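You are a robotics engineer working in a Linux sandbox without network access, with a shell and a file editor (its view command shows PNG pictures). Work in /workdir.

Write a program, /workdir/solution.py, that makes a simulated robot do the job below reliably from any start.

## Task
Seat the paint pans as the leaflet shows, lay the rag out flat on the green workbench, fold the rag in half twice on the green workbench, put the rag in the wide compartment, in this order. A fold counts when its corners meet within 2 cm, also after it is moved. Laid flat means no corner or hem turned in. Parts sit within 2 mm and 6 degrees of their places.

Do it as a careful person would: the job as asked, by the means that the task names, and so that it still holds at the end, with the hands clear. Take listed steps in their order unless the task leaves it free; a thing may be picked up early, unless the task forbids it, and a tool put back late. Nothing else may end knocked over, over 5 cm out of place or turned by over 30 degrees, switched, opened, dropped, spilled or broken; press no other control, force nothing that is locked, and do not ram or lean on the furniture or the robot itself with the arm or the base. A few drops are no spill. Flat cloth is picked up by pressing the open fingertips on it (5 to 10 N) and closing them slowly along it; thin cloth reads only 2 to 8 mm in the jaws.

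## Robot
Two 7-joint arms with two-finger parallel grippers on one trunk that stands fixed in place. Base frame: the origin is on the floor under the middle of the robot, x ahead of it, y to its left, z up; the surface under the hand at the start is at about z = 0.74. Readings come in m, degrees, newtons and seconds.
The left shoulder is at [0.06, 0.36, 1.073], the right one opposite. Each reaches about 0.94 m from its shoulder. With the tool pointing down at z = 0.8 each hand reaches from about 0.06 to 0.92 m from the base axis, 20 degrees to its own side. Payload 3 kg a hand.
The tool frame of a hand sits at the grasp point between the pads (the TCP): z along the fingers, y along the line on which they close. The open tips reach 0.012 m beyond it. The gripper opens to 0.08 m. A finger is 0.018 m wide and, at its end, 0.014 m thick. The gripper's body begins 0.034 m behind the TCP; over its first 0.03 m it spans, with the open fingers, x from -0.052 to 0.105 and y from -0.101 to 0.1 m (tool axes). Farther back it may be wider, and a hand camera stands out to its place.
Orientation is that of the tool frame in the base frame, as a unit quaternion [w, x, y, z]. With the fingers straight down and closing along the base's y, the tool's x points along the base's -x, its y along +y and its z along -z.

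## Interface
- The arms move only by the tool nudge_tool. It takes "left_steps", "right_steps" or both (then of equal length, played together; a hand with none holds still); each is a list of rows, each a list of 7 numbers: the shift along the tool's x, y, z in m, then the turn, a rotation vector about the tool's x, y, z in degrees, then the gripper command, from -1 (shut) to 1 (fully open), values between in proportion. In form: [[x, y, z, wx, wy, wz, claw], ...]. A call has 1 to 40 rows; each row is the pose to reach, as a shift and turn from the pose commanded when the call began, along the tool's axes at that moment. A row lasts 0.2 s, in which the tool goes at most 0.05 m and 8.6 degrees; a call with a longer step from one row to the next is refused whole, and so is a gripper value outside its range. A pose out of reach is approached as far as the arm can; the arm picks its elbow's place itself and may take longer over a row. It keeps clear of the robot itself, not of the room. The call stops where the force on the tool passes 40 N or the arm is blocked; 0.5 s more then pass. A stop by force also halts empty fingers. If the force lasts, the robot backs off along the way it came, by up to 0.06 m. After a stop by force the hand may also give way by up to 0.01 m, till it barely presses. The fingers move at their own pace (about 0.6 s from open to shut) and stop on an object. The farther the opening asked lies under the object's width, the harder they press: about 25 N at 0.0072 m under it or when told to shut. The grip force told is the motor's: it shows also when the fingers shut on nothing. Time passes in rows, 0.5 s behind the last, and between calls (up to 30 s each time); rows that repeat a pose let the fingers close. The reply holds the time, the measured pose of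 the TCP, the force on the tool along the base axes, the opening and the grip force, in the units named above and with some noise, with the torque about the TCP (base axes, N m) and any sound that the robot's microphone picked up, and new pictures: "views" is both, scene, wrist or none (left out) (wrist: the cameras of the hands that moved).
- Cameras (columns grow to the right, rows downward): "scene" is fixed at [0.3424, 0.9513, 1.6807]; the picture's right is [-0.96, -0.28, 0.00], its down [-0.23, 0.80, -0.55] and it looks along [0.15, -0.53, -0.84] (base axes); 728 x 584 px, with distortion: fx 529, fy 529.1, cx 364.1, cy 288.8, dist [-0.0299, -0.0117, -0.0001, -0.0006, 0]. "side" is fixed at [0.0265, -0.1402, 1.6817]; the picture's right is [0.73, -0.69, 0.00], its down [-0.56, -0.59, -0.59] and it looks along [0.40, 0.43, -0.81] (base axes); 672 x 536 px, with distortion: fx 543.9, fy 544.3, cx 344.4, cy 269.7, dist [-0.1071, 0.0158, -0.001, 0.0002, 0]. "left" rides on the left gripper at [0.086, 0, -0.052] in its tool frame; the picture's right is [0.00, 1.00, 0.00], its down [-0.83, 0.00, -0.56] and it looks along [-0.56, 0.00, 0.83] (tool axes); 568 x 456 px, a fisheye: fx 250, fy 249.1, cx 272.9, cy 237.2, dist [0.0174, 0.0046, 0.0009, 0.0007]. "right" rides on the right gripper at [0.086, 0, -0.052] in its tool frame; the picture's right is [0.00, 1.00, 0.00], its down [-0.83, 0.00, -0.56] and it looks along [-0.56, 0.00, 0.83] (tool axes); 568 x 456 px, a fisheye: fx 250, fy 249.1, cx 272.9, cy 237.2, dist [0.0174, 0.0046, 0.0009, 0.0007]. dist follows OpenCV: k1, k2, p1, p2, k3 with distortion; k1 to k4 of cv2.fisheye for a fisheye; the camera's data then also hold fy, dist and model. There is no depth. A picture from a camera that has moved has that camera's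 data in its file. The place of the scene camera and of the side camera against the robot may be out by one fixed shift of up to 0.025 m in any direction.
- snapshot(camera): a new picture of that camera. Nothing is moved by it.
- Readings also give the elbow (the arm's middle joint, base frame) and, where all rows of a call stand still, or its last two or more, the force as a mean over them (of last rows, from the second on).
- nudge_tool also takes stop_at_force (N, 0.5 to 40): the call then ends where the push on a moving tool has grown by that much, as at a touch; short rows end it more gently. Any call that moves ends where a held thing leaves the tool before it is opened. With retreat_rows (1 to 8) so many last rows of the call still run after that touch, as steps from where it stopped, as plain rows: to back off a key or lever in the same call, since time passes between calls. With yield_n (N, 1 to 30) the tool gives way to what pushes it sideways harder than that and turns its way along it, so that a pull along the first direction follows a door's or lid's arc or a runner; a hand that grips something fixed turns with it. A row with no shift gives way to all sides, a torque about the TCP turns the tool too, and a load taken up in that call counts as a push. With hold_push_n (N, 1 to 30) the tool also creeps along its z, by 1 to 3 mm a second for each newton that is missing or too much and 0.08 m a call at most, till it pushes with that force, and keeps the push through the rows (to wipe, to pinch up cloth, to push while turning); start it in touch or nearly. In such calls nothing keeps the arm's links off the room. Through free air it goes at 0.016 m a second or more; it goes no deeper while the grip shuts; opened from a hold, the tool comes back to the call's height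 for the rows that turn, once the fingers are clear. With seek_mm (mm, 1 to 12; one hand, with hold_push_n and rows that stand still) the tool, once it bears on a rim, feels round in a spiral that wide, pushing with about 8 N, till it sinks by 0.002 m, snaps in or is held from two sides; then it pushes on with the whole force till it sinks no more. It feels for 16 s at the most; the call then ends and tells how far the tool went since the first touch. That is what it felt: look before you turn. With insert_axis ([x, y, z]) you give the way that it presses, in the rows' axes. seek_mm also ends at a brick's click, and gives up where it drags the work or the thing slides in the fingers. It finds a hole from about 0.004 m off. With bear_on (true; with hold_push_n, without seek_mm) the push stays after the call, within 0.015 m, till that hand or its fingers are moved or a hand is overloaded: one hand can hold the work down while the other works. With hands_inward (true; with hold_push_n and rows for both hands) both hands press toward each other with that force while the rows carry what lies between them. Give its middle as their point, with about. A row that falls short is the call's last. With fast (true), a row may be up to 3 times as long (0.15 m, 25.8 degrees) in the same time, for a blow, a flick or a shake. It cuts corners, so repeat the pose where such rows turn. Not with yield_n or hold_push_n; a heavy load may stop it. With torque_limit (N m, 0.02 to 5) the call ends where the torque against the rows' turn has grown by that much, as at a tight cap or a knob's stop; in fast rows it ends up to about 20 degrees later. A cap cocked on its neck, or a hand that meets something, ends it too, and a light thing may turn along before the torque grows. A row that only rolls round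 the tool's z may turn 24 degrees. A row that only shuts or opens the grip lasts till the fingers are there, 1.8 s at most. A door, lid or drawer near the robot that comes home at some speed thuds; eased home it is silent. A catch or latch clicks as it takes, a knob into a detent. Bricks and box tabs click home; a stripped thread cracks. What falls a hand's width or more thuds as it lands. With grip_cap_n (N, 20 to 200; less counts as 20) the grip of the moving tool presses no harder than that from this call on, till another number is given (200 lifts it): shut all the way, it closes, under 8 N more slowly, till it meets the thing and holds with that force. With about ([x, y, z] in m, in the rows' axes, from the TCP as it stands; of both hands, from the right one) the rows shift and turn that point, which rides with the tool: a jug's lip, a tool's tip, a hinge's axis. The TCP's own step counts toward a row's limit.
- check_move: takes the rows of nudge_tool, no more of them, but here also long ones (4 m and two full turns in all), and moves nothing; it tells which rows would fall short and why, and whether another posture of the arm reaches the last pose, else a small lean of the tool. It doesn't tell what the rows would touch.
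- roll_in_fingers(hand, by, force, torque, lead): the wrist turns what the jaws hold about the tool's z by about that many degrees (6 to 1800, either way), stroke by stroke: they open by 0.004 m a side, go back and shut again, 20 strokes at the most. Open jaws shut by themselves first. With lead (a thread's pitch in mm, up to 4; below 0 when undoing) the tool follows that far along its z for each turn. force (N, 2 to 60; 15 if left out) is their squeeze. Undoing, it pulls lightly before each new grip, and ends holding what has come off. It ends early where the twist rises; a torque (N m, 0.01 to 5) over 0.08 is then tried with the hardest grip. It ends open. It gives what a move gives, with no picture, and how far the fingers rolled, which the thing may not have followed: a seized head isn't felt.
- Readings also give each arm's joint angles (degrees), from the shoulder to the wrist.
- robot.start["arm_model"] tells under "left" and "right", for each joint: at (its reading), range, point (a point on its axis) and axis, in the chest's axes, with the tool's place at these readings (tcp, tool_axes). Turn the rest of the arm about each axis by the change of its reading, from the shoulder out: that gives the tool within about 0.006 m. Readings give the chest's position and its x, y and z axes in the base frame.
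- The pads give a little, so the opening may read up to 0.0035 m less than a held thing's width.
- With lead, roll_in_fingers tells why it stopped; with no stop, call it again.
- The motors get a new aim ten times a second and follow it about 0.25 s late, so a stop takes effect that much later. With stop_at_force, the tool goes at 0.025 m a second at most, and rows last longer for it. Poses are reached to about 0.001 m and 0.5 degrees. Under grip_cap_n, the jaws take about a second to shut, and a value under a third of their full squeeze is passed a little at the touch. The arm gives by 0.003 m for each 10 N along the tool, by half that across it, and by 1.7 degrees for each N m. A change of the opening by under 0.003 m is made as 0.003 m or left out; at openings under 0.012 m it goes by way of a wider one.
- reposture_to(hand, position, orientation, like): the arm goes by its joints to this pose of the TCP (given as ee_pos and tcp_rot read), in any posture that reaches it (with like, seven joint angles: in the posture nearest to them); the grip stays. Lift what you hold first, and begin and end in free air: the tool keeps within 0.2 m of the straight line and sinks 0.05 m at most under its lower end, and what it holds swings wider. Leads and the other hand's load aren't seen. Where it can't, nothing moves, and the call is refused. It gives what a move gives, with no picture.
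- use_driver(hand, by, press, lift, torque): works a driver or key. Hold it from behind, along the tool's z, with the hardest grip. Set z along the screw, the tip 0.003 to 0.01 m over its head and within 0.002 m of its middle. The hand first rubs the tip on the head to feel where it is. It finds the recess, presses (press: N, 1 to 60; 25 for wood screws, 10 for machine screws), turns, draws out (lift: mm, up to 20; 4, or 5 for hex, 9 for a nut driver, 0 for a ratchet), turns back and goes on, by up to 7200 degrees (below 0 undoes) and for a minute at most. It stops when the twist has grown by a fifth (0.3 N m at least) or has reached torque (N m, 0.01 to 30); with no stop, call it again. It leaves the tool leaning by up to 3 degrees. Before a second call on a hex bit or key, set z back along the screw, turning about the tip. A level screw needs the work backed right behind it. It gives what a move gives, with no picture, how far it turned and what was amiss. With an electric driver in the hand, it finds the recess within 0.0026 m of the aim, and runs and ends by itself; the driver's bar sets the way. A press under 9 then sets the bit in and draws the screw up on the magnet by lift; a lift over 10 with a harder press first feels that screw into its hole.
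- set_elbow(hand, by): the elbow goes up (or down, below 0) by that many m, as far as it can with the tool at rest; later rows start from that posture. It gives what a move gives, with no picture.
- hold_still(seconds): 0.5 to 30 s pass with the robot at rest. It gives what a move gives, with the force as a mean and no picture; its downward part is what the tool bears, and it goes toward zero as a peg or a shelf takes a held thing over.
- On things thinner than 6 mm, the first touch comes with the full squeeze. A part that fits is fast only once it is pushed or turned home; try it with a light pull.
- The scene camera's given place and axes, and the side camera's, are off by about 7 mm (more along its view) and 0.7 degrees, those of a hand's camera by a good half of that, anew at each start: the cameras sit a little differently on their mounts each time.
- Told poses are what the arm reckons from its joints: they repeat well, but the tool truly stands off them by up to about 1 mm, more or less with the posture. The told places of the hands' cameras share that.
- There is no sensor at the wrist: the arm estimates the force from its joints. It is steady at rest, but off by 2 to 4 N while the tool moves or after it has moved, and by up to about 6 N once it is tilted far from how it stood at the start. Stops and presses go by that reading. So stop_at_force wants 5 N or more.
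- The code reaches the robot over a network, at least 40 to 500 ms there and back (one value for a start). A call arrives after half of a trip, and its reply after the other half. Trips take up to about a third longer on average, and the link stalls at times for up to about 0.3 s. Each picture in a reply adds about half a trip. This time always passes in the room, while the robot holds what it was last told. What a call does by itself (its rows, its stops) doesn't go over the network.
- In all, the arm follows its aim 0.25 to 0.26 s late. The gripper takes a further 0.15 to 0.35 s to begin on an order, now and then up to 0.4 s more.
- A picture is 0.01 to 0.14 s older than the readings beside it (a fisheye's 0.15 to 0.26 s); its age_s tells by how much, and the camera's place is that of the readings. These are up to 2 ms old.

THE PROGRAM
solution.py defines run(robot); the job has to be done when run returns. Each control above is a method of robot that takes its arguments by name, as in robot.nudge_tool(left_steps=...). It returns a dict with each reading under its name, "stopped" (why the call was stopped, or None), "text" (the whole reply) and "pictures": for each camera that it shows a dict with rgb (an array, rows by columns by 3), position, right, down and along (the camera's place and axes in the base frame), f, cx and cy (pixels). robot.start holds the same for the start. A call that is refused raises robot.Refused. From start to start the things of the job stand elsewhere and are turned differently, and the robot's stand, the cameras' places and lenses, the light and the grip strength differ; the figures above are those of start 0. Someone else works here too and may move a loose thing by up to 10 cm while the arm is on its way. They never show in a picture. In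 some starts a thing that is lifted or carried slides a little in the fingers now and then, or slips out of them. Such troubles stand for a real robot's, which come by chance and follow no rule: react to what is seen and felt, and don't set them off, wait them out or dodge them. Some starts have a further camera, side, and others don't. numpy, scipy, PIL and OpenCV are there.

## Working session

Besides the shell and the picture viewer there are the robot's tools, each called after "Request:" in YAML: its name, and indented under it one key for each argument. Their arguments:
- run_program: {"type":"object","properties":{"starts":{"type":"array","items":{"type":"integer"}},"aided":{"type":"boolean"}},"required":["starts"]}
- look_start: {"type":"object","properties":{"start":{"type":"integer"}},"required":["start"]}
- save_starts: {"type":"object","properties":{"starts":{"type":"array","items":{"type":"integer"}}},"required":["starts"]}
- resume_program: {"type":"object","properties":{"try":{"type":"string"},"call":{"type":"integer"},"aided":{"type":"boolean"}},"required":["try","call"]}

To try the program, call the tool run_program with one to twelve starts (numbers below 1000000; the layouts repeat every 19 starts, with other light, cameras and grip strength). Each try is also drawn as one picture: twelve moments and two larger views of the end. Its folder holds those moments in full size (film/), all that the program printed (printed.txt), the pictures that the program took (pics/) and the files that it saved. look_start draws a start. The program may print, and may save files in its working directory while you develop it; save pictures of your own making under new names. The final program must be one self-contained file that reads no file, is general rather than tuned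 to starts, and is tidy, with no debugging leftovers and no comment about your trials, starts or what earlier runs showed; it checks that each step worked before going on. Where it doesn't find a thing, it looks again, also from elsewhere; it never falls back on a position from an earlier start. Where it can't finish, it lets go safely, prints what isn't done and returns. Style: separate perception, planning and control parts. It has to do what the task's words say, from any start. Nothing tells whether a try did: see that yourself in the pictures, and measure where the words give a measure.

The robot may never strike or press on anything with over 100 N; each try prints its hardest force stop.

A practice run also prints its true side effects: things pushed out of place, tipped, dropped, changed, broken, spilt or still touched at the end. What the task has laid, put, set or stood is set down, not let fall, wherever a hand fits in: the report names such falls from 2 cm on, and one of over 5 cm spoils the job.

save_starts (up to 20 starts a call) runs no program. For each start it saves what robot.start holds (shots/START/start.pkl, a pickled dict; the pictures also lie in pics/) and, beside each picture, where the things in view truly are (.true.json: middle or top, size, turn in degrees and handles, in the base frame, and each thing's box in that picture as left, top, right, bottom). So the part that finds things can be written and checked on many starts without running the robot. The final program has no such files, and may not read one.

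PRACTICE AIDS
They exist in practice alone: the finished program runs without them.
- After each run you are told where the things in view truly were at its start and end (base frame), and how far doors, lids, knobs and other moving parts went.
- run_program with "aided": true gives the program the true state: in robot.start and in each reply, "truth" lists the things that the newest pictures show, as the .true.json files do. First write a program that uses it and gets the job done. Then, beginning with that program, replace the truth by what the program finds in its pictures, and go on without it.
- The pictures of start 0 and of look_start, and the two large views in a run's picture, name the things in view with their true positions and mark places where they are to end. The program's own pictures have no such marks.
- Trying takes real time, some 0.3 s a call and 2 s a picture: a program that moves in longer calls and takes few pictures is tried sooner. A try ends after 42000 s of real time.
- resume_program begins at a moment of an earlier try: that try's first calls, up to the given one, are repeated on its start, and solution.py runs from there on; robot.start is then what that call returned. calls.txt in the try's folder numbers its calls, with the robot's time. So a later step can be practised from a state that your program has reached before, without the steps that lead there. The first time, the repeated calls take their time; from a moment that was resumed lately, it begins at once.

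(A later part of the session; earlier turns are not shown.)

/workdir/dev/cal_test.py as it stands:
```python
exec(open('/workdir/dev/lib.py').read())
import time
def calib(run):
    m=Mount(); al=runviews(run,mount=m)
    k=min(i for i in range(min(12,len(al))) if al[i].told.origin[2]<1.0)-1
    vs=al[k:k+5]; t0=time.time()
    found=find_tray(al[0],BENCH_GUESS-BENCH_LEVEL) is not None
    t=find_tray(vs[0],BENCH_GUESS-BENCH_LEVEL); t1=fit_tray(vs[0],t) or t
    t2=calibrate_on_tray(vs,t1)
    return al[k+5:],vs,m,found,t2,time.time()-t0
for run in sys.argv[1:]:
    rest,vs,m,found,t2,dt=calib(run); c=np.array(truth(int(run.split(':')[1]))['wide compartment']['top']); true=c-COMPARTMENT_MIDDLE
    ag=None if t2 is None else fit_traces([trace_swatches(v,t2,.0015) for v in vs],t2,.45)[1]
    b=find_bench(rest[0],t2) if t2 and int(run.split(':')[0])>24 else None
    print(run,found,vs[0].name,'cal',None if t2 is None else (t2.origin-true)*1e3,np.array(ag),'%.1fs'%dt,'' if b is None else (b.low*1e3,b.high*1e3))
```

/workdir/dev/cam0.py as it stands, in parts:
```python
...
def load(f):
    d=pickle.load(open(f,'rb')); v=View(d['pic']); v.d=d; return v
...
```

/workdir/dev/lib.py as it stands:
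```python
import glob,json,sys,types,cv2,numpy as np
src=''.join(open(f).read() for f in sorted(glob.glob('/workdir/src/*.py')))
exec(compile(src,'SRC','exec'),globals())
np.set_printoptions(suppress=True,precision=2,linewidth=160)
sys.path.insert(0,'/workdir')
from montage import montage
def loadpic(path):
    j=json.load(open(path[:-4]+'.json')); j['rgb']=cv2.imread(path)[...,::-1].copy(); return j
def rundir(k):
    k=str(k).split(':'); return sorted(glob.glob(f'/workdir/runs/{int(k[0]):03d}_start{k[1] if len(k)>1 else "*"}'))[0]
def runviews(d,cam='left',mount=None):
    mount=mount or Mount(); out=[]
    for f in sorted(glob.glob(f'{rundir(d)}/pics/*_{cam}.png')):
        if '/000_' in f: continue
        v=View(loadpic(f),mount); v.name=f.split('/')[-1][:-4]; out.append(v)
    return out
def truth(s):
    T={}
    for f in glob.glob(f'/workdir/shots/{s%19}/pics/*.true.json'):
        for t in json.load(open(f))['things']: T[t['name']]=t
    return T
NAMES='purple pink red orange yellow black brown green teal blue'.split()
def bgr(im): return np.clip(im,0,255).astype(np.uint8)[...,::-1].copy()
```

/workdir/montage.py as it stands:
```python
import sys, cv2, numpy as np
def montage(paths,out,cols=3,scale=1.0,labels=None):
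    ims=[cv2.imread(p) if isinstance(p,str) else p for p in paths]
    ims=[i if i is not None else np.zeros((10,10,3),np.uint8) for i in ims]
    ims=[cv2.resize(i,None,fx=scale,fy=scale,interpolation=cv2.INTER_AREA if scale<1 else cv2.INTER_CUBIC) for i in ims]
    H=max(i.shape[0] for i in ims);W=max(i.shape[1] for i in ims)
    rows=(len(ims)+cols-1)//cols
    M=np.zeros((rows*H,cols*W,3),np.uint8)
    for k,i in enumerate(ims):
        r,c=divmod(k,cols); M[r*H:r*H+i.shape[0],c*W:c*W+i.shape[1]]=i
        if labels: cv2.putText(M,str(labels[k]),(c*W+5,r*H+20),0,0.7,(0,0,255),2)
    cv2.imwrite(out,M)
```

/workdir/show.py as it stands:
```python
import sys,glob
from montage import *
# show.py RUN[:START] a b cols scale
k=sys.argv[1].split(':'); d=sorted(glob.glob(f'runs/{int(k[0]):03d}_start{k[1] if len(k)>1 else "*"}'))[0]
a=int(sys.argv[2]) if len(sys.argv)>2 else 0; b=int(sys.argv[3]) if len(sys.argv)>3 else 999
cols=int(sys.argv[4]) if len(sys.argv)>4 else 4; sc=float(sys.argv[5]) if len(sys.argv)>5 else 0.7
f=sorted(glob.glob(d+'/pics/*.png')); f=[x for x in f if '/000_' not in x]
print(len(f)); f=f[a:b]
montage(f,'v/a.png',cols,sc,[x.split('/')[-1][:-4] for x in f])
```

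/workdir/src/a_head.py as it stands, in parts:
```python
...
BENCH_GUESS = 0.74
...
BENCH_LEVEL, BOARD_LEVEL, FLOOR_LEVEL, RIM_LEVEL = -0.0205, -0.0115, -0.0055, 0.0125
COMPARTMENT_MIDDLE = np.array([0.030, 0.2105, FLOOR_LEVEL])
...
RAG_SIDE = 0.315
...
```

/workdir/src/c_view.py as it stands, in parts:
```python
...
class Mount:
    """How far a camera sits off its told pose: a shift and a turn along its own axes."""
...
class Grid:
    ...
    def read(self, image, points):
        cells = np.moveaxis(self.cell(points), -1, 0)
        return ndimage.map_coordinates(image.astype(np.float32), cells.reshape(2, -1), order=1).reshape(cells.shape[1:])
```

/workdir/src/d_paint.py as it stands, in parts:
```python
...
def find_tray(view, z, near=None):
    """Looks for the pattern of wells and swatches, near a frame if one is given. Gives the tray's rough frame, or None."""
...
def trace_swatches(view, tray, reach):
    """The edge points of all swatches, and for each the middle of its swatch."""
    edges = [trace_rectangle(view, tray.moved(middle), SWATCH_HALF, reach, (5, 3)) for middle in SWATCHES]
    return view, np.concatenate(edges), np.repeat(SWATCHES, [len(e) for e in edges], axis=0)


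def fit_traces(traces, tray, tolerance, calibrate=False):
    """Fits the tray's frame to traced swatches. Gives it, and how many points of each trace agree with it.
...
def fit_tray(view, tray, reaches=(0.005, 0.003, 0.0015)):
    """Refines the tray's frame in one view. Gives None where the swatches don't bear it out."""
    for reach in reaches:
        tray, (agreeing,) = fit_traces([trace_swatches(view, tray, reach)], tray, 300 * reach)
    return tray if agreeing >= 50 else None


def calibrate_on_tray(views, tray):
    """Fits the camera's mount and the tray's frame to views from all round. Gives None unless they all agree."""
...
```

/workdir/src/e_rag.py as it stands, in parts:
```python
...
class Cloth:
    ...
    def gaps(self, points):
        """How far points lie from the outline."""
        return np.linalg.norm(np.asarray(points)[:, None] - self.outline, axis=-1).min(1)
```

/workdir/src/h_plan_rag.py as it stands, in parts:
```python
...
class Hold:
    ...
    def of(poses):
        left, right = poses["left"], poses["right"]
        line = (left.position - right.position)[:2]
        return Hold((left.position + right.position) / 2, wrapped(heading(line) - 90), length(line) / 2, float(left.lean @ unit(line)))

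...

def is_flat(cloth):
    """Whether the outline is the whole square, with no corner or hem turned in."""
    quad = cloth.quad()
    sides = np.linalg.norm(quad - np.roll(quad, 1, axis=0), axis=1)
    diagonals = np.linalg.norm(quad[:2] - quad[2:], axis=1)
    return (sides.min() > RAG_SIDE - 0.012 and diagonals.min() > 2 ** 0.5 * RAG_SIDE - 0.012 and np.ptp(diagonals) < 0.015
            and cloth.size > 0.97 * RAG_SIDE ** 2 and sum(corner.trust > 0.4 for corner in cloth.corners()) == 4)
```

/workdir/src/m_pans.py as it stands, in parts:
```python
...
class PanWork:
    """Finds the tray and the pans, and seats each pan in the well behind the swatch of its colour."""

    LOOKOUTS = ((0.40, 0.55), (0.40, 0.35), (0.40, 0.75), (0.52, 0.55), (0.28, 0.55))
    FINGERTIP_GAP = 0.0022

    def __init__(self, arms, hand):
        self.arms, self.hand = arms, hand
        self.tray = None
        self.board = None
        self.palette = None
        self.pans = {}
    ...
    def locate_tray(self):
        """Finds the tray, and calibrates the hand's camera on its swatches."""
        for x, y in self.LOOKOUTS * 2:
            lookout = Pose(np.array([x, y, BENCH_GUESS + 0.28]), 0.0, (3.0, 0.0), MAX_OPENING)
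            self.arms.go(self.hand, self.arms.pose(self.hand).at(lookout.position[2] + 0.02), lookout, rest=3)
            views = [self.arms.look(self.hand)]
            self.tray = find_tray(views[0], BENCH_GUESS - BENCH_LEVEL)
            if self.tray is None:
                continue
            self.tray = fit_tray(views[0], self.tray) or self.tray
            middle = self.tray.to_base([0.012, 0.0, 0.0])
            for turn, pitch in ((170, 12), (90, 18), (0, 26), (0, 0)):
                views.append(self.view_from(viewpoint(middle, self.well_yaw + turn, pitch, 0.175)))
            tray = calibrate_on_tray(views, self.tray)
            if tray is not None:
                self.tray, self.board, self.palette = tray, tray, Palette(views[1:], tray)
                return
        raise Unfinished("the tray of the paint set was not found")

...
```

```bash
cd /workdir && python - <<'E'
import re
p='src/h_plan_rag.py'; s=open(p).read()
i=s.index('def is_flat(cloth):')
s=s[:i]+'''def is_square(cloth):
    """Whether the rag has its whole size and straight sides, so that no hem is turned in."""
    quad = cloth.quad()
    sides = np.roll(quad, 1, axis=0) - quad
    bow = cloth.gaps(np.concatenate([quad + share * sides for share in np.linspace(0.1, 0.9, 40)])).max()
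    return (np.linalg.norm(sides, axis=1).min() > RAG_SIDE - 0.016 and cloth.size > 0.97 * RAG_SIDE ** 2
            and np.ptp(np.linalg.norm(quad[:2] - quad[2:], axis=1)) < 0.015 and bow < 0.012)


def turned_corners(cloth):
    """The places of the corners that the outline falls short of."""
    quad = cloth.quad()
    return quad[cloth.gaps(quad) > 0.009]


def is_flat(cloth):
    return is_square(cloth) and not len(turned_corners(cloth))
'''
open(p,'w').write(s)
E
timeout 550 python dev/cal_test.py 28:9 28:12 28:14 28:16 28:17 28:18 27:1 27:3 27:8 27:11 24:2
```

```text
28:9 True 004_left cal [-0.17 -0.49  0.56] [141 156 157 158 157] 5.4s (array([-264.91, -492.91]), array([548.26,   0.  ]))
28:12 True 004_left cal [-0.25 -0.14  0.22] [145 157 158 160 157] 5.3s (array([-262.43, -493.05]), array([548.42,   0.  ]))
28:14 True 003_left cal [ 1.27 -1.03  0.38] [ 83 151 160 153 152] 5.5s (array([-265.  , -493.03]), array([549.52,   0.  ]))
28:16 True 004_left cal [-0.74  0.23 -0.06] [118 148 159 157 146] 5.2s (array([-263.85, -492.99]), array([548.09,   0.  ]))
28:17 True 012_left cal None None 5.2s 
28:18 True 004_left cal [ 0.09 -0.89  0.33] [ 99 147 160 160 154] 5.3s (array([-264.98, -493.06]), array([548.08,   0.  ]))
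27:1 True 003_left cal [0.52 0.01 0.65] [130 160 160 158 160] 5.4s (array([-265.39, -494.11]), array([549.62,   0.  ]))
27:3 True 003_left cal [ 0.54 -0.12 -0.41] [121 155 160 156 160] 5.4s (array([-262.41, -493.07]), array([548.37,   0.  ]))
27:8 True 004_left cal [ 0.41  0.56 -0.48] [124 150 160 158 160] 5.2s (array([-264.88, -493.1 ]), array([548.17,   0.  ]))
27:11 True 003_left cal [-0.31 -0.98  0.29] [118 152 160 160 160] 5.3s (array([-262.24, -493.17]), array([548.44,   0.  ]))
24:2 True 003_left cal None None 4.4s 
```

```bash
cd /workdir && ls runs; cat dev/ragdraw.py; python - <<'E'
import json,glob
f=glob.glob('shots/1/pics/*.true.json')
for t in json.load(open(f[0]))['things']:
    if 'rag' in t['name'] or 'compart' in t['name']: print(t)
print({k:v for k,v in json.load(open(f[0])).items() if k!='things'})
E
```

```text
002_start1
003_start1
004_start1
005_start1
006_start1
007_start1
008_start1
009_start1
010_start1
011_start1
012_start1
013_start1
014_start1
015_start1
016_start1
017_start1
018_start1
018_start12
018_start6
019_start1
020_start1
021_start3
022_start1
023_start1
023_start3
024_start14
024_start18
024_start2
024_start3
024_start8
024_start9
025_start1
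025_start14
025_start8
026_start1
027_start1
027_start11
027_start14
027_start3
027_start5
027_start8
028_start0
028_start12
028_start14
028_start16
028_start17
028_start18
028_start5
028_start9
def draw(view,cloth,truth=None,label='',half=.26,extra=None):
    c=cloth.middle if cloth.outline is not None else view.camera.origin[:2]
    g=Grid(c,half,cloth.grid.z,.001); im=bgr(view.colours(g.points()))
    P=lambda p: tuple(int(round(v)) for v in g.cell(np.asarray(p))[::-1])
    if cloth.outline is not None:
        for p in cloth.outline[::3]: cv2.circle(im,P(p),0,(255,255,0),-1)
        for k in cloth.corners():
            for s in k.sides: cv2.line(im,P(k.point),P(k.point+.03*s),(0,0,255),1)
            cv2.putText(im,'%.2f'%k.trust,P(k.point-.02*k.inward+[0,-.015]),0,.55,(0,255,255),2)
    if truth is not None:
        for i,t in enumerate(truth):
            q=view.on_plane(view.project(np.array(t)),Frame.level([0,0,g.z],0))
            cv2.circle(im,P(q),4,(255,0,255),-1); cv2.putText(im,'%d:%d'%(i,round((t[2]-.74)*1e3)),P(q+[.018,0,0]),0,.45,(255,0,255),1)
    for p,col in extra or []: cv2.circle(im,P(p),7,col,2)
    cv2.putText(im,label,(4,18),0,.6,(255,255,255),2)
    return im[::-1,::-1].copy() if False else im
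import pickle
def looks(run):
    out=[]
    for L in pickle.load(open(rundir(run)+'/looks.pkl','rb')):
        v=View.__new__(View); v.rgb=L['rgb'].astype(np.float32); v.told=Frame(*L['told']); v.focal=L['focal']; v.middle=L['middle']; v.lens=L['lens']; v.mount=Mount(); v.mount.error=L['err']
        b=L['bench']; L['view']=v; L['area']=Area(Frame(b[0],b[1]),b[2],b[3]); out.append(L)
    return out
{'name': 'rag', 'centre': [0.515, 0.011, 0.767], 'corners': [[0.438, -0.073, 0.751], [0.512, -0.104, 0.741], [0.566, 0.063, 0.797], [0.497, 0.104, 0.741]], 'top_z': 0.803, 'own_corners': [[0.563, 0.024, 0.741], [0.497, 0.104, 0.741], [0.566, 0.063, 0.797], [0.497, -0.11, 0.741]], 'lies_open': 0.21, 'box': [175, 340, 300, 439]}
{'name': 'wide compartment', 'top': [0.577, 0.641, 0.755], 'size': [0.224, 0.226], 'yaw': 90.0}
{'time_s': 0.0}
```

```bash
cd /workdir && python - <<'E'
exec(open('/workdir/dev/lib.py').read())
for r in ['28:17','24:2']:
    al=runviews(r)
    for v in al[:14]: print(r,v.name,np.round(v.told.origin*1e3))
E
head -8 runs/028_start17/log.txt; head -5 runs/024_start2/log.txt
```

```text
28:17 003_left [ 316.  551. 1076.]
28:17 006_left [ 317.  351. 1076.]
28:17 009_left [ 315.  750. 1076.]
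28:17 012_left [ 437.  550. 1077.]
28:17 015_left [598. 419. 923.]
28:17 017_left [559. 484. 928.]
28:17 020_left [607. 510. 934.]
28:17 022_left [608. 584. 905.]
28:17 025_left [ 517.   99. 1158.]
28:17 027_left [ 586.   67. 1138.]
28:17 030_left [ 499.  111. 1140.]
28:17 052_left [ 586.   67. 1139.]
28:17 073_left [ 587.   67. 1140.]
28:17 092_left [ 585.   66. 1139.]
24:2 003_left [ 317.  550. 1076.]
24:2 006_left [ 23. 724. 922.]
24:2 008_left [ 18. 800. 929.]
24:2 011_left [ 71. 802. 933.]
24:2 013_left [104. 868. 905.]
24:2 016_left [ 318.  351. 1076.]
24:2 019_left [548. 369. 925.]
24:2 024_left [510. 435. 929.]
24:2 027_left [559. 459. 935.]
24:2 029_left [559. 533. 907.]
24:2 032_left [329. 412. 956.]
24:2 034_left [327. 552. 953.]
24:2 037_left [327. 692. 953.]
24:2 040_left [297. 828. 864.]
[19] bench [ 0.34 -0.14  0.74] [1.15 0.35 0.74]
[23] look 0 size 0.22 sides [184 101 160 120]  open 0.21 0.807  t 47.9
[23]   == after - flat False open 0.21 trust [0.04, 0.04, 0.05, 0.45]
[23]   plan stretch 0.10 out [ 1. -0.]
[28]   pinch True l [526 188 759] y-98 w4.3 z760 r [505  25 759] y104 w2.9 z754  c1@27 c3@37
[31]    stopped: in row 13 (left hand): the force on the tool changed by as much as was asked; the 
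[31]   taut 164->252 w 0.004 0.0029
[38] look 1 size 0.33 sides [165 239  54 247]  open 0.3 0.797  t 97.4
[17] UNWIND left [-9.1, -5.6, 0.6, 152.2, -0.2, 33.4, -8.1]
[23] tray [547.28 432.09 760.68] 0.09 [ 0.32 -2.05  3.05 -0.23 -0.27  0.08]
[29] survey () [0, 1, 2, 3, 4, 5, 6, 7, 8, 9]
[31] pick purple [304 744 765] yaw -103 lean [-15.   3.] w46 d True room 3.0 [-0.29  1.66 -0.89] tilt 15 t 70.4
[41]   lower True [[-0.0, -0.1, 0.3], [0.2, -0.1, -0.2]] n 3 held-true (array([ 0.25,  1.32, -1.21]), [0.028, 0.046, 0.014], None)
```

```bash
cd /workdir && sed -n 1,125p src/d_paint.py
```

```text
# ======================================================================================
# Perception: the tray and the pans
# ======================================================================================

BLOOM = 0.17  # pixels by which a pale area spreads into a dark one


def patch_colour(view, frame, half):
    spots = np.array([[a * half[0], b * half[1], 0.0] for a, b in product(np.linspace(-0.6, 0.6, 5), repeat=2)])
    return np.median(view.colours(frame.to_base(spots)), axis=0)


def trace_rectangle(view, frame, half, reach, counts):
    """Finds where a coloured rectangle meets its pale border, within reach of where it is expected.

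    Gives a row for each edge point: its pixel, its outward normal, and metres per pixel there.
    """
    inside = patch_colour(view, frame, half)
    weights = np.array([0.3, 0.59, 0.11])
    if inside @ weights > 110:
        weights = np.clip(inside.max() + 10 - inside, 1, None)
        weights = weights / weights.sum()
    offsets = np.linspace(-reach, reach, 61)
    step = offsets[1] - offsets[0]
    found = []
    for axis, side in product((0, 1), (1, -1)):
        normal, along = side * np.eye(3)[axis], np.eye(3)[1 - axis]
        feet = half[axis] * normal + np.linspace(-1, 1, counts[axis])[:, None] * (half[1 - axis] - 0.003) * along
        lines = feet[:, None] + offsets[:, None] * normal
        shade = np.mean([view.colours(frame.to_base(lines + s * along)) for s in (-0.0007, 0, 0.0007)], 0) @ weights
        ends = view.project(frame.to_base(lines[len(lines) // 2, [0, -1]]))
        scale = 2 * reach / max(length(ends[1] - ends[0]), 1.0)
        slope = ndimage.gaussian_filter1d(shade, 0.7 * scale / step, order=1, mode="nearest") * scale / step
        for foot, values, rise, seen in zip(feet, shade, slope, view.shows(frame.to_base(feet))):
            peaks = np.flatnonzero((rise[1:-1] > rise[:-2]) & (rise[1:-1] >= rise[2:])
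                                   & (rise[1:-1] > max(5.0, 0.5 * rise.max()))) + 1
            if not seen or not len(peaks):
                continue
            contrast = values - inside @ weights
            if abs(contrast[:peaks[0]]).min() < 30 and contrast[peaks[0]:].max() > 28:
                before, peak, after = rise[peaks[0] - 1:peaks[0] + 2]
                offset = offsets[peaks[0]] + step * (before - after) / (2 * (before - 2 * peak + after))
                edge = foot + (offset + BLOOM * scale) * normal
                found.append([*view.project(frame.to_base(edge)), *normal[:2], scale])
    return np.array(found).reshape(-1, 5)


def edge_errors(view, edges, frame, half, middles=0.0):
    """How many pixels the edge points lie outside rectangles with these middles in the frame."""
    local = (view.on_plane(edges[:, :2], frame) - middles)[:, :2]
    return ((local * edges[:, 2:4]).sum(1) - abs(edges[:, 2:4]) @ half) / edges[:, 4]


def find_tray(view, z, near=None):
    """Looks for the pattern of wells and swatches, near a frame if one is given. Gives the tray's rough frame, or None."""
    grid = Grid(view.camera.origin, 0.42, z, 0.002) if near is None else Grid(near.to_base([0.03, 0, 0]), 0.168, z, 0.002)
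    points = grid.points()
    pale = cv2.GaussianBlur(view.colours(points).min(-1) * view.shows(points), (0, 0), 1.0)
    stamp = Grid((0.0, 0.0), 0.14, 0.0, grid.step)
    middle = at_height((TRAY_LOW + TRAY_HIGH) / 2, 0.0)
    best_score, best = 0.55 if near is None else 0.35, None
    for yaw in range(-180, 180, 5) if near is None else [near.yaw]:
        local = (stamp.points() @ turned(UP * yaw) + middle)[..., None, :2]
        dark = ((abs(local - WELLS[:, :2]) < WELL_HALF).all(-1) | (abs(local - SWATCHES[:, :2]) < SWATCH_HALF).all(-1))
        mask = ((local[..., 0, :] > TRAY_LOW) & (local[..., 0, :] < TRAY_HIGH)).all(-1)
        pattern = cv2.GaussianBlur((~dark.any(-1)).astype(np.float32), (0, 0), 1.0)
        scores = cv2.matchTemplate(pale, pattern, cv2.TM_CCOEFF_NORMED, mask=mask.astype(np.float32))
        scores[~(abs(scores) <= 1.0)] = 0.0
        cell = np.array(np.unravel_index(scores.argmax(), scores.shape))
        if scores.max() > best_score:
            best_score = scores.max()
            best = Frame.level(grid.place(cell + stamp.cell((0.0, 0.0))), yaw).moved(-middle)
    return best


def trace_swatches(view, tray, reach):
    """The edge points of all swatches, and for each the middle of its swatch."""
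    edges = [trace_rectangle(view, tray.moved(middle), SWATCH_HALF, reach, (5, 3)) for middle in SWATCHES]
    return view, np.concatenate(edges), np.repeat(SWATCHES, [len(e) for e in edges], axis=0)


def fit_traces(traces, tray, tolerance, calibrate=False):
    """Fits the tray's frame to traced swatches. Gives it, and how many points of each trace agree with it.

    With calibrate, the error of the camera's mount is fitted along with it.
    """
    mount = traces[0][0].mount

    def placed(change):
        return tray.moved(change[:3], UP * change[3])

    def errors(change):
        if calibrate:
            mount.error = change[4:]
        return [edge_errors(view, edges, placed(change), SWATCH_HALF, middles) for view, edges, middles in traces]

    scales = np.array([0.001] * 3 + [0.3] + ([0.001] * 3 + [0.3] * 3 if calibrate else []))
    start = np.concatenate([np.zeros(4), mount.error if calibrate else []])
    change = least_squares(lambda change: np.concatenate([*errors(change), change / scales / 20]), start,
                           x_scale=scales, loss="cauchy", f_scale=tolerance).x
    return placed(change), [np.sum(abs(part) < 0.8) for part in errors(change)]


def fit_tray(view, tray, reaches=(0.005, 0.003, 0.0015)):
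    """Refines the tray's frame in one view. Gives None where the swatches don't bear it out."""
    for reach in reaches:
        tray, (agreeing,) = fit_traces([trace_swatches(view, tray, reach)], tray, 300 * reach)
    return tray if agreeing >= 50 else None


def calibrate_on_tray(views, tray):
    """Fits the camera's mount and the tray's frame to views from all round. Gives None unless they all agree."""
    traces = []
    for view in views:
        rough = find_tray(view, tray.origin[2], tray)
        own = rough and fit_tray(view, rough)
        if own:
            traces.append(trace_swatches(view, own, 0.0015))
    if len(traces) < len(views) - 1:
        return None
    tray, _ = fit_traces(traces, tray, 20.0, calibrate=True)
    for reach in (0.003, 0.0015):
        tray, agreeing = fit_traces([trace_swatches(view, tray, reach) for view in views], tray, 300 * reach, calibrate=True)
```

```bash
cd /workdir && python - <<'E'
exec(open('/workdir/dev/lib.py').read())
for r,firsts,close in [('28:17',[0,1,2,3],range(4,8)),('24:2',[0,5],range(6,10))]:
  true=np.array(truth(int(r.split(':')[1]))['wide compartment']['top'])-COMPARTMENT_MIDDLE
  for k in firsts:
    m=Mount(); al=runviews(r,mount=m); vs=[al[k]]+[al[j] for j in close]
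    t=find_tray(vs[0],BENCH_GUESS-BENCH_LEVEL)
    if t is None: print(r,k,'none'); continue
    t1=fit_tray(vs[0],t); t2=calibrate_on_tray(vs,t1 or t)
    print(r,k,(t.origin-true)*1e3,t.yaw,None if t1 is None else (t1.origin-true)*1e3,None if t2 is None else (t2.origin-true)*1e3)
E
```

```text
28:17 0 [-100.8    6.1    0. ] 0.0 None None
28:17 1 [-105.7    6.4    0. ] 0.0 None None
28:17 2 [-97.7   5.    0. ] 0.0 None None
28:17 3 [-0.2  3.8  0. ] 0.0 [-0.83  3.63  0.59] None
24:2 0 [-474.91  342.92    0.  ] 155.0 None None
24:2 5 [1.3 4.7 0. ] 0.0 [-0.25  3.32  1.91] [0.28 1.59 0.19]
```

```bash
cd /workdir && sed -n 125,135p src/d_paint.py; python show.py 28:17 0 8 4 0.8
```

```text
        tray, agreeing = fit_traces([trace_swatches(view, tray, reach) for view in views], tray, 300 * reach, calibrate=True)
    return tray if min(agreeing) >= 70 else None


def colour_distance(seen, swatch):
    """How unlike a swatch a colour is, allowing for other brightness and for white glare."""
    seen, swatch = (np.clip(seen, 1, None) / 255) ** 2.2, (np.clip(swatch, 1, None) / 255) ** 2.2
    gains, glares = np.meshgrid(np.linspace(-0.7, 0.9, 17), np.linspace(-0.1, 0.7, 33))
    model = np.exp(gains)[..., None] * swatch + (glares * abs(glares))[..., None]
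    misfit = np.linalg.norm(np.clip(model, 0, None) ** (1 / 2.2) - seen ** (1 / 2.2), axis=-1) * 255
    return float(np.sqrt(misfit ** 2 + (18 * gains) ** 2 + (35 * glares) ** 2).min())
25
```

View /workdir/v/a.png

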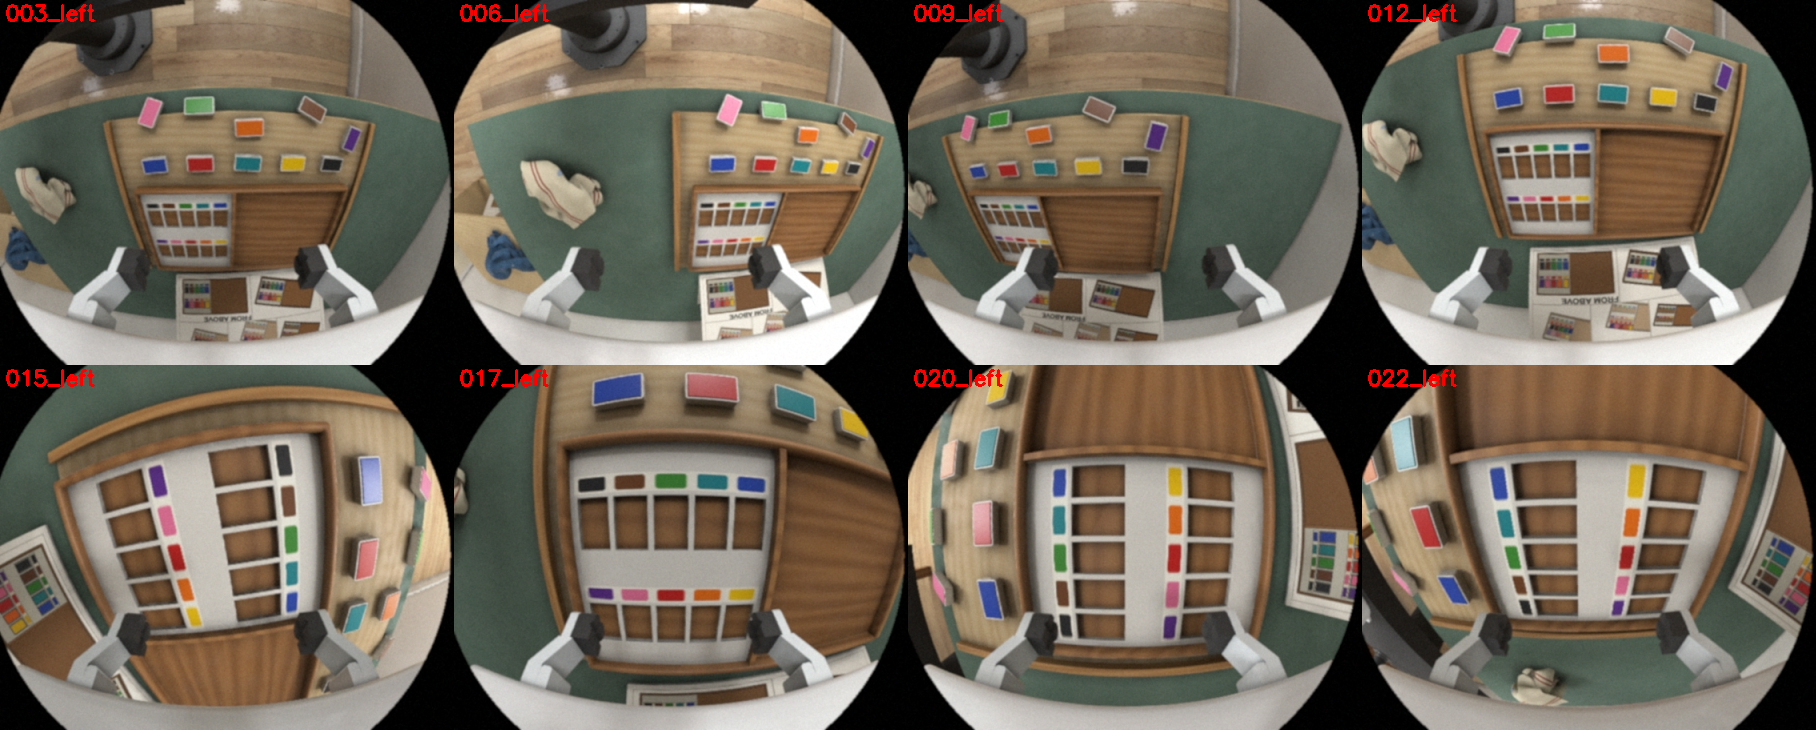

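```bash
cd /workdir && python - <<'E'
exec(open('/workdir/dev/lib.py').read())
for r,k,close in [('28:17',3,range(4,8)),('24:2',5,range(6,10))]:
    true=np.array(truth(int(r.split(':')[1]))['wide compartment']['top'])-COMPARTMENT_MIDDLE
    m=Mount(); al=runviews(r,mount=m); views=[al[k]]+[al[j] for j in close]
    tray=fit_tray(views[0],find_tray(views[0],BENCH_GUESS-BENCH_LEVEL))
    traces=[]
    for view in views:
        rough = find_tray(view, tray.origin[2], tray)
        own = rough and fit_tray(view, rough)
        print(view.name, None if rough is None else (rough.origin-true)*1e3, None if own is None else (own.origin-true)*1e3)
        if own: traces.append(trace_swatches(view, own, 0.0015))
    tray, ag = fit_traces(traces, tray, 20.0, calibrate=True); print((tray.origin-true)*1e3,ag,m.error*[1e3,1e3,1e3,1,1,1])
    for reach in (0.003, 0.0015):
        tray, ag = fit_traces([trace_swatches(view, tray, reach) for view in views], tray, 300 * reach, calibrate=True); print((tray.origin-true)*1e3,ag,m.error*[1e3,1e3,1e3,1,1,1])
    print(true)
E
```

```text
012_left [-0.83  3.63  0.59] [-0.84  3.64  0.59]
015_left [-0.83 -0.37  0.59] [-2.07 -0.88  2.47]
017_left [-0.83  3.63  0.59] [-1.24  2.51  2.38]
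020_left [3.17 1.63 0.59] [2.27 1.63 2.49]
022_left [3.17 1.63 0.59] [2.2  2.82 1.84]
[ 0.19  0.69 -0.46] [np.int64(49), np.int64(144), np.int64(152), np.int64(155), np.int64(143)] [-0.6   0.15  3.22 -0.13 -0.46  0.64]
[ 0.19  0.7  -0.44] [np.int64(155), np.int64(160), np.int64(158), np.int64(160), np.int64(160)] [-0.51  0.07  3.19 -0.16 -0.49  0.69]
[ 0.2   0.7  -0.49] [np.int64(45), np.int64(149), np.int64(155), np.int64(158), np.int64(143)] [-0.43  0.12  3.23 -0.14 -0.51  0.64]
[0.6  0.48 0.76]
016_left [-0.25  3.32  1.91] [-0.25  3.33  1.91]
019_left [-0.25  1.32  1.91] [-0.47  1.73  2.96]
024_left [1.75 1.32 1.91] [1.05 2.07 3.55]
027_left [1.75 1.32 1.91] [0.94 0.92 3.53]
029_left [1.75 1.32 1.91] [0.7  2.16 3.52]
[0.27 1.61 0.12] [np.int64(104), np.int64(147), np.int64(156), np.int64(157), np.int64(150)] [ 0.15 -1.93  3.05 -0.17 -0.23  0.21]
[0.28 1.57 0.19] [np.int64(155), np.int64(151), np.int64(152), np.int64(160), np.int64(158)] [ 0.28 -2.14  3.   -0.25 -0.26  0.04]
[0.28 1.59 0.19] [np.int64(100), np.int64(146), np.int64(156), np.int64(155), np.int64(150)] [ 0.32 -2.04  3.04 -0.22 -0.27  0.08]
[0.55 0.43 0.76]
```

```bash
cd /workdir && python - <<'E'
p='src/d_paint.py'; s=open(p).read()
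s=s.replace('''        own = rough and fit_tray(view, rough)
        if own:
            traces.append(trace_swatches(view, own, 0.0015))''','''        own = rough and fit_tray(view, rough, (0.005, 0.003))
        if own:
            traces.append(trace_swatches(view, own, 0.003))''')
s=s.replace('''    for reach in (0.003, 0.0015):
        tray, agreeing = fit_traces([trace_swatches(view, tray, reach) for view in views], tray, 300 * reach, calibrate=True)
    return tray if min(agreeing) >= 70 else None''','''    for tolerance in (0.9, 0.45):
        tray, agreeing = fit_traces([trace_swatches(view, tray, 0.003) for view in views], tray, tolerance, calibrate=True)
    return tray if min(agreeing) >= 90 else None''')
open(p,'w').write(s)
p='src/m_pans.py'; s=open(p).read()
s=s.replace("LOOKOUTS = ((0.40, 0.55), (0.40, 0.35), (0.40, 0.75), (0.52, 0.55), (0.28, 0.55))","LOOKOUTS = ((0.52, 0.48), (0.60, 0.55), (0.45, 0.35), (0.45, 0.70), (0.35, 0.55))")
s=s.replace('''            self.tray = find_tray(views[0], BENCH_GUESS - BENCH_LEVEL)
            if self.tray is None:
                continue
            self.tray = fit_tray(views[0], self.tray) or self.tray
''','''            rough = find_tray(views[0], BENCH_GUESS - BENCH_LEVEL)
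            self.tray = rough and fit_tray(views[0], rough, (0.005, 0.003))
            if self.tray is None:
                continue
''')
open(p,'w').write(s)
p='dev/cal_test.py'; s=open(p).read()
s=s.replace("trace_swatches(v,t2,.0015)","trace_swatches(v,t2,.003)").replace("fit_tray(vs[0],t) or t","fit_tray(vs[0],t,(.005,.003))")
open(p,'w').write(s)
E
timeout 550 python dev/cal_test.py 28:9 28:12 28:14 28:17 28:18 28:5 28:0 27:3 27:8
```

```text
28:9 True 004_left cal [-0.16 -0.48  0.52] [160 153 154 158 160] 5.1s (array([-264.99, -493.  ]), array([548.02,   0.  ]))
28:12 True 004_left cal [-0.24 -0.13  0.22] [160 160 158 159 159] 5.0s (array([-262.49, -493.04]), array([548.54,   0.  ]))
28:14 True 003_left cal [ 1.27 -1.03  0.41] [160 160 159 156 160] 5.0s (array([-264.96, -493.07]), array([549.55,   0.  ]))
28:17 True 012_left cal [ 0.19  0.71 -0.48] [156 160 158 160 160] 5.0s (array([-264.98, -492.87]), array([548.65,   0.  ]))
28:18 True 004_left cal [ 0.08 -0.9   0.41] [156 156 156 160 159] 5.2s (array([-264.98, -493.22]), array([548.34,   0.  ]))
28:5 True 003_left cal [-0.01 -1.08  0.36] [160 159 160 160 160] 5.1s (array([-262.01, -493.  ]), array([548.01,   0.  ]))
28:0 True 004_left cal [-1.03  0.17  0.37] [160 160 157 158 158] 5.2s (array([-264.85, -492.7 ]), array([549.55,   0.  ]))
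27:3 True 003_left cal [ 0.55 -0.12 -0.38] [160 158 160 155 160] 5.1s (array([-262.4, -493.1]), array([548.36,   0.  ]))
27:8 True 004_left cal [ 0.41  0.57 -0.51] [160 158 160 158 160] 5.0s (array([-262.05, -493.07]), array([548.11,   0.  ]))
```

```bash
cd /workdir && sed -n 1,75p src/g_plan_paint.py; tail -5 runs/027_start1/calls.txt | cut -c1-200; grep -n "look" runs/027_start1/log.txt | cut -c1-150 | head -12; nproc
```

```text
# ======================================================================================
# Planning: the pans
# ======================================================================================

@dataclass(frozen=True)
class Block:
    """A box to keep clear of, between two corners in a frame."""
    frame: Frame
    low: np.ndarray
    high: np.ndarray

    def distance(self, points):
        local = self.frame.to_local(points)
        beyond = np.maximum(np.asarray(self.low) - local, local - np.asarray(self.high))
        return np.linalg.norm(np.maximum(beyond, 0), axis=-1) + np.minimum(beyond.max(-1), 0)


def pan_block(pan):
    return Block(pan, PAN_SIZE * [-0.5, -0.5, -1], PAN_SIZE * [0.5, 0.5, 0])


def set_blocks(tray, board):
    """The bench, the board with its rails, the box with its walls, and the tray."""
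    (board_low, board_high), (low, high) = BOARD, BOX
    fixed = [((-1, -1, BENCH_LEVEL - 0.1), (1, 1, BENCH_LEVEL)), BOARD]
    for y in (board_low[1], board_high[1] - RAIL_WIDTH):
        fixed.append(((board_low[0], y, BOARD_LEVEL), (board_high[0], y + RAIL_WIDTH, RAIL_LEVEL)))
    loose = [(low, at_height(high, FLOOR_LEVEL)), (at_height(TRAY_LOW, FLOOR_LEVEL), at_height(TRAY_HIGH, 0.0))]
    for y in (low[1], TRAY_HIGH[1], high[1] - WALL):
        loose.append(((low[0], y, low[2]), (high[0], y + WALL, high[2])))
    for x in (low[0], high[0] - WALL):
        loose.append(((x, low[1], low[2]), (x + WALL, high[1], high[2])))
    return [Block(board, *pair) for pair in fixed] + [Block(tray, *pair) for pair in loose]


def hand_points(opening):
    """Points on the fingers and on the face of the gripper's body, in the tool frame."""
    heights, thicknesses = np.transpose(FINGER_PROFILE)
    points = [(x, side * (opening / 2 + share * np.interp(height, heights, thicknesses)), TIP_REACH - height)
              for height in (0.0, 0.004, 0.009, 0.015, 0.02, 0.026, 0.031)
              for side in (1, -1) for share in (0.0, 0.33, 0.67, 1.0)
              for x in np.linspace(-0.5, 0.5, 4) * FINGER_WIDTH]
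    points += [(x, y, TIP_REACH - heights[-1]) for xs, ys in BODY_SPANS
               for x in np.linspace(*xs, 4) for y in np.linspace(*ys, 9)]
    return np.array(points)


def clearance(pose, blocks):
    points = pose.frame.to_base(hand_points(pose.opening))
    return min(float(block.distance(points).min()) for block in blocks)


def viewpoint(target, yaw, pitch, distance, opening=MAX_OPENING):
    """The pose whose camera looks at the target from this far. More pitch looks more steeply down."""
    pose = Pose(np.zeros(3), yaw, pitch * toward(yaw), opening)
    return pose.shifted(target - pose.frame.to_base(CAMERA_PLACE + distance * CAMERA_AXIS))


@dataclass(frozen=True)
class PanGrasp:
    """A way to take a pan. A direct one holds it so that it can go straight into its well."""
    pose: Pose
    width: float
    direct: bool
    room: float
    score: float


def pan_grasp_options(pan, shoulder, easy_yaw):
    """Grasps of a pan with their drawbacks, the clearance aside.

    The hand closes along one of the pan's axes and may swing about it. Swung away from the
    shoulder, it reaches pans for which the elbow would have to bend too far.
96 266.7 s nudge_tool
97 269.9 s nudge_tool
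98 271.3 s nudge_tool
99 275.2 s nudge_tool
100 275.3 s snapshot
2:[15] look 0 size 0.21 sides [188  86 177  84]  open 0.21 0.803  t 28.7
9:[31] look 1 size 0.53 sides [203 225 252 252]  open 0.53 0.781  t 73.8
15:[45] look 2 size 0.84 sides [313 244 297 286]  open 0.85 0.766  t 115.4
20:[59] look 3 size 0.98 sides [312 310 307 294]  open 0.98 0.749  t 160.5
25:[74] look 4 size 0.94 sides [285 306 316 309]  open 0.93 0.761  t 203.3
30:[87] look 5 size 0.99 sides [304 314 312 308]  open 0.99 0.753  t 238.7
35:[100] look 6 size 1.00 sides [315 308 311 313]  open 1.0 0.748  t 275.2
2
```

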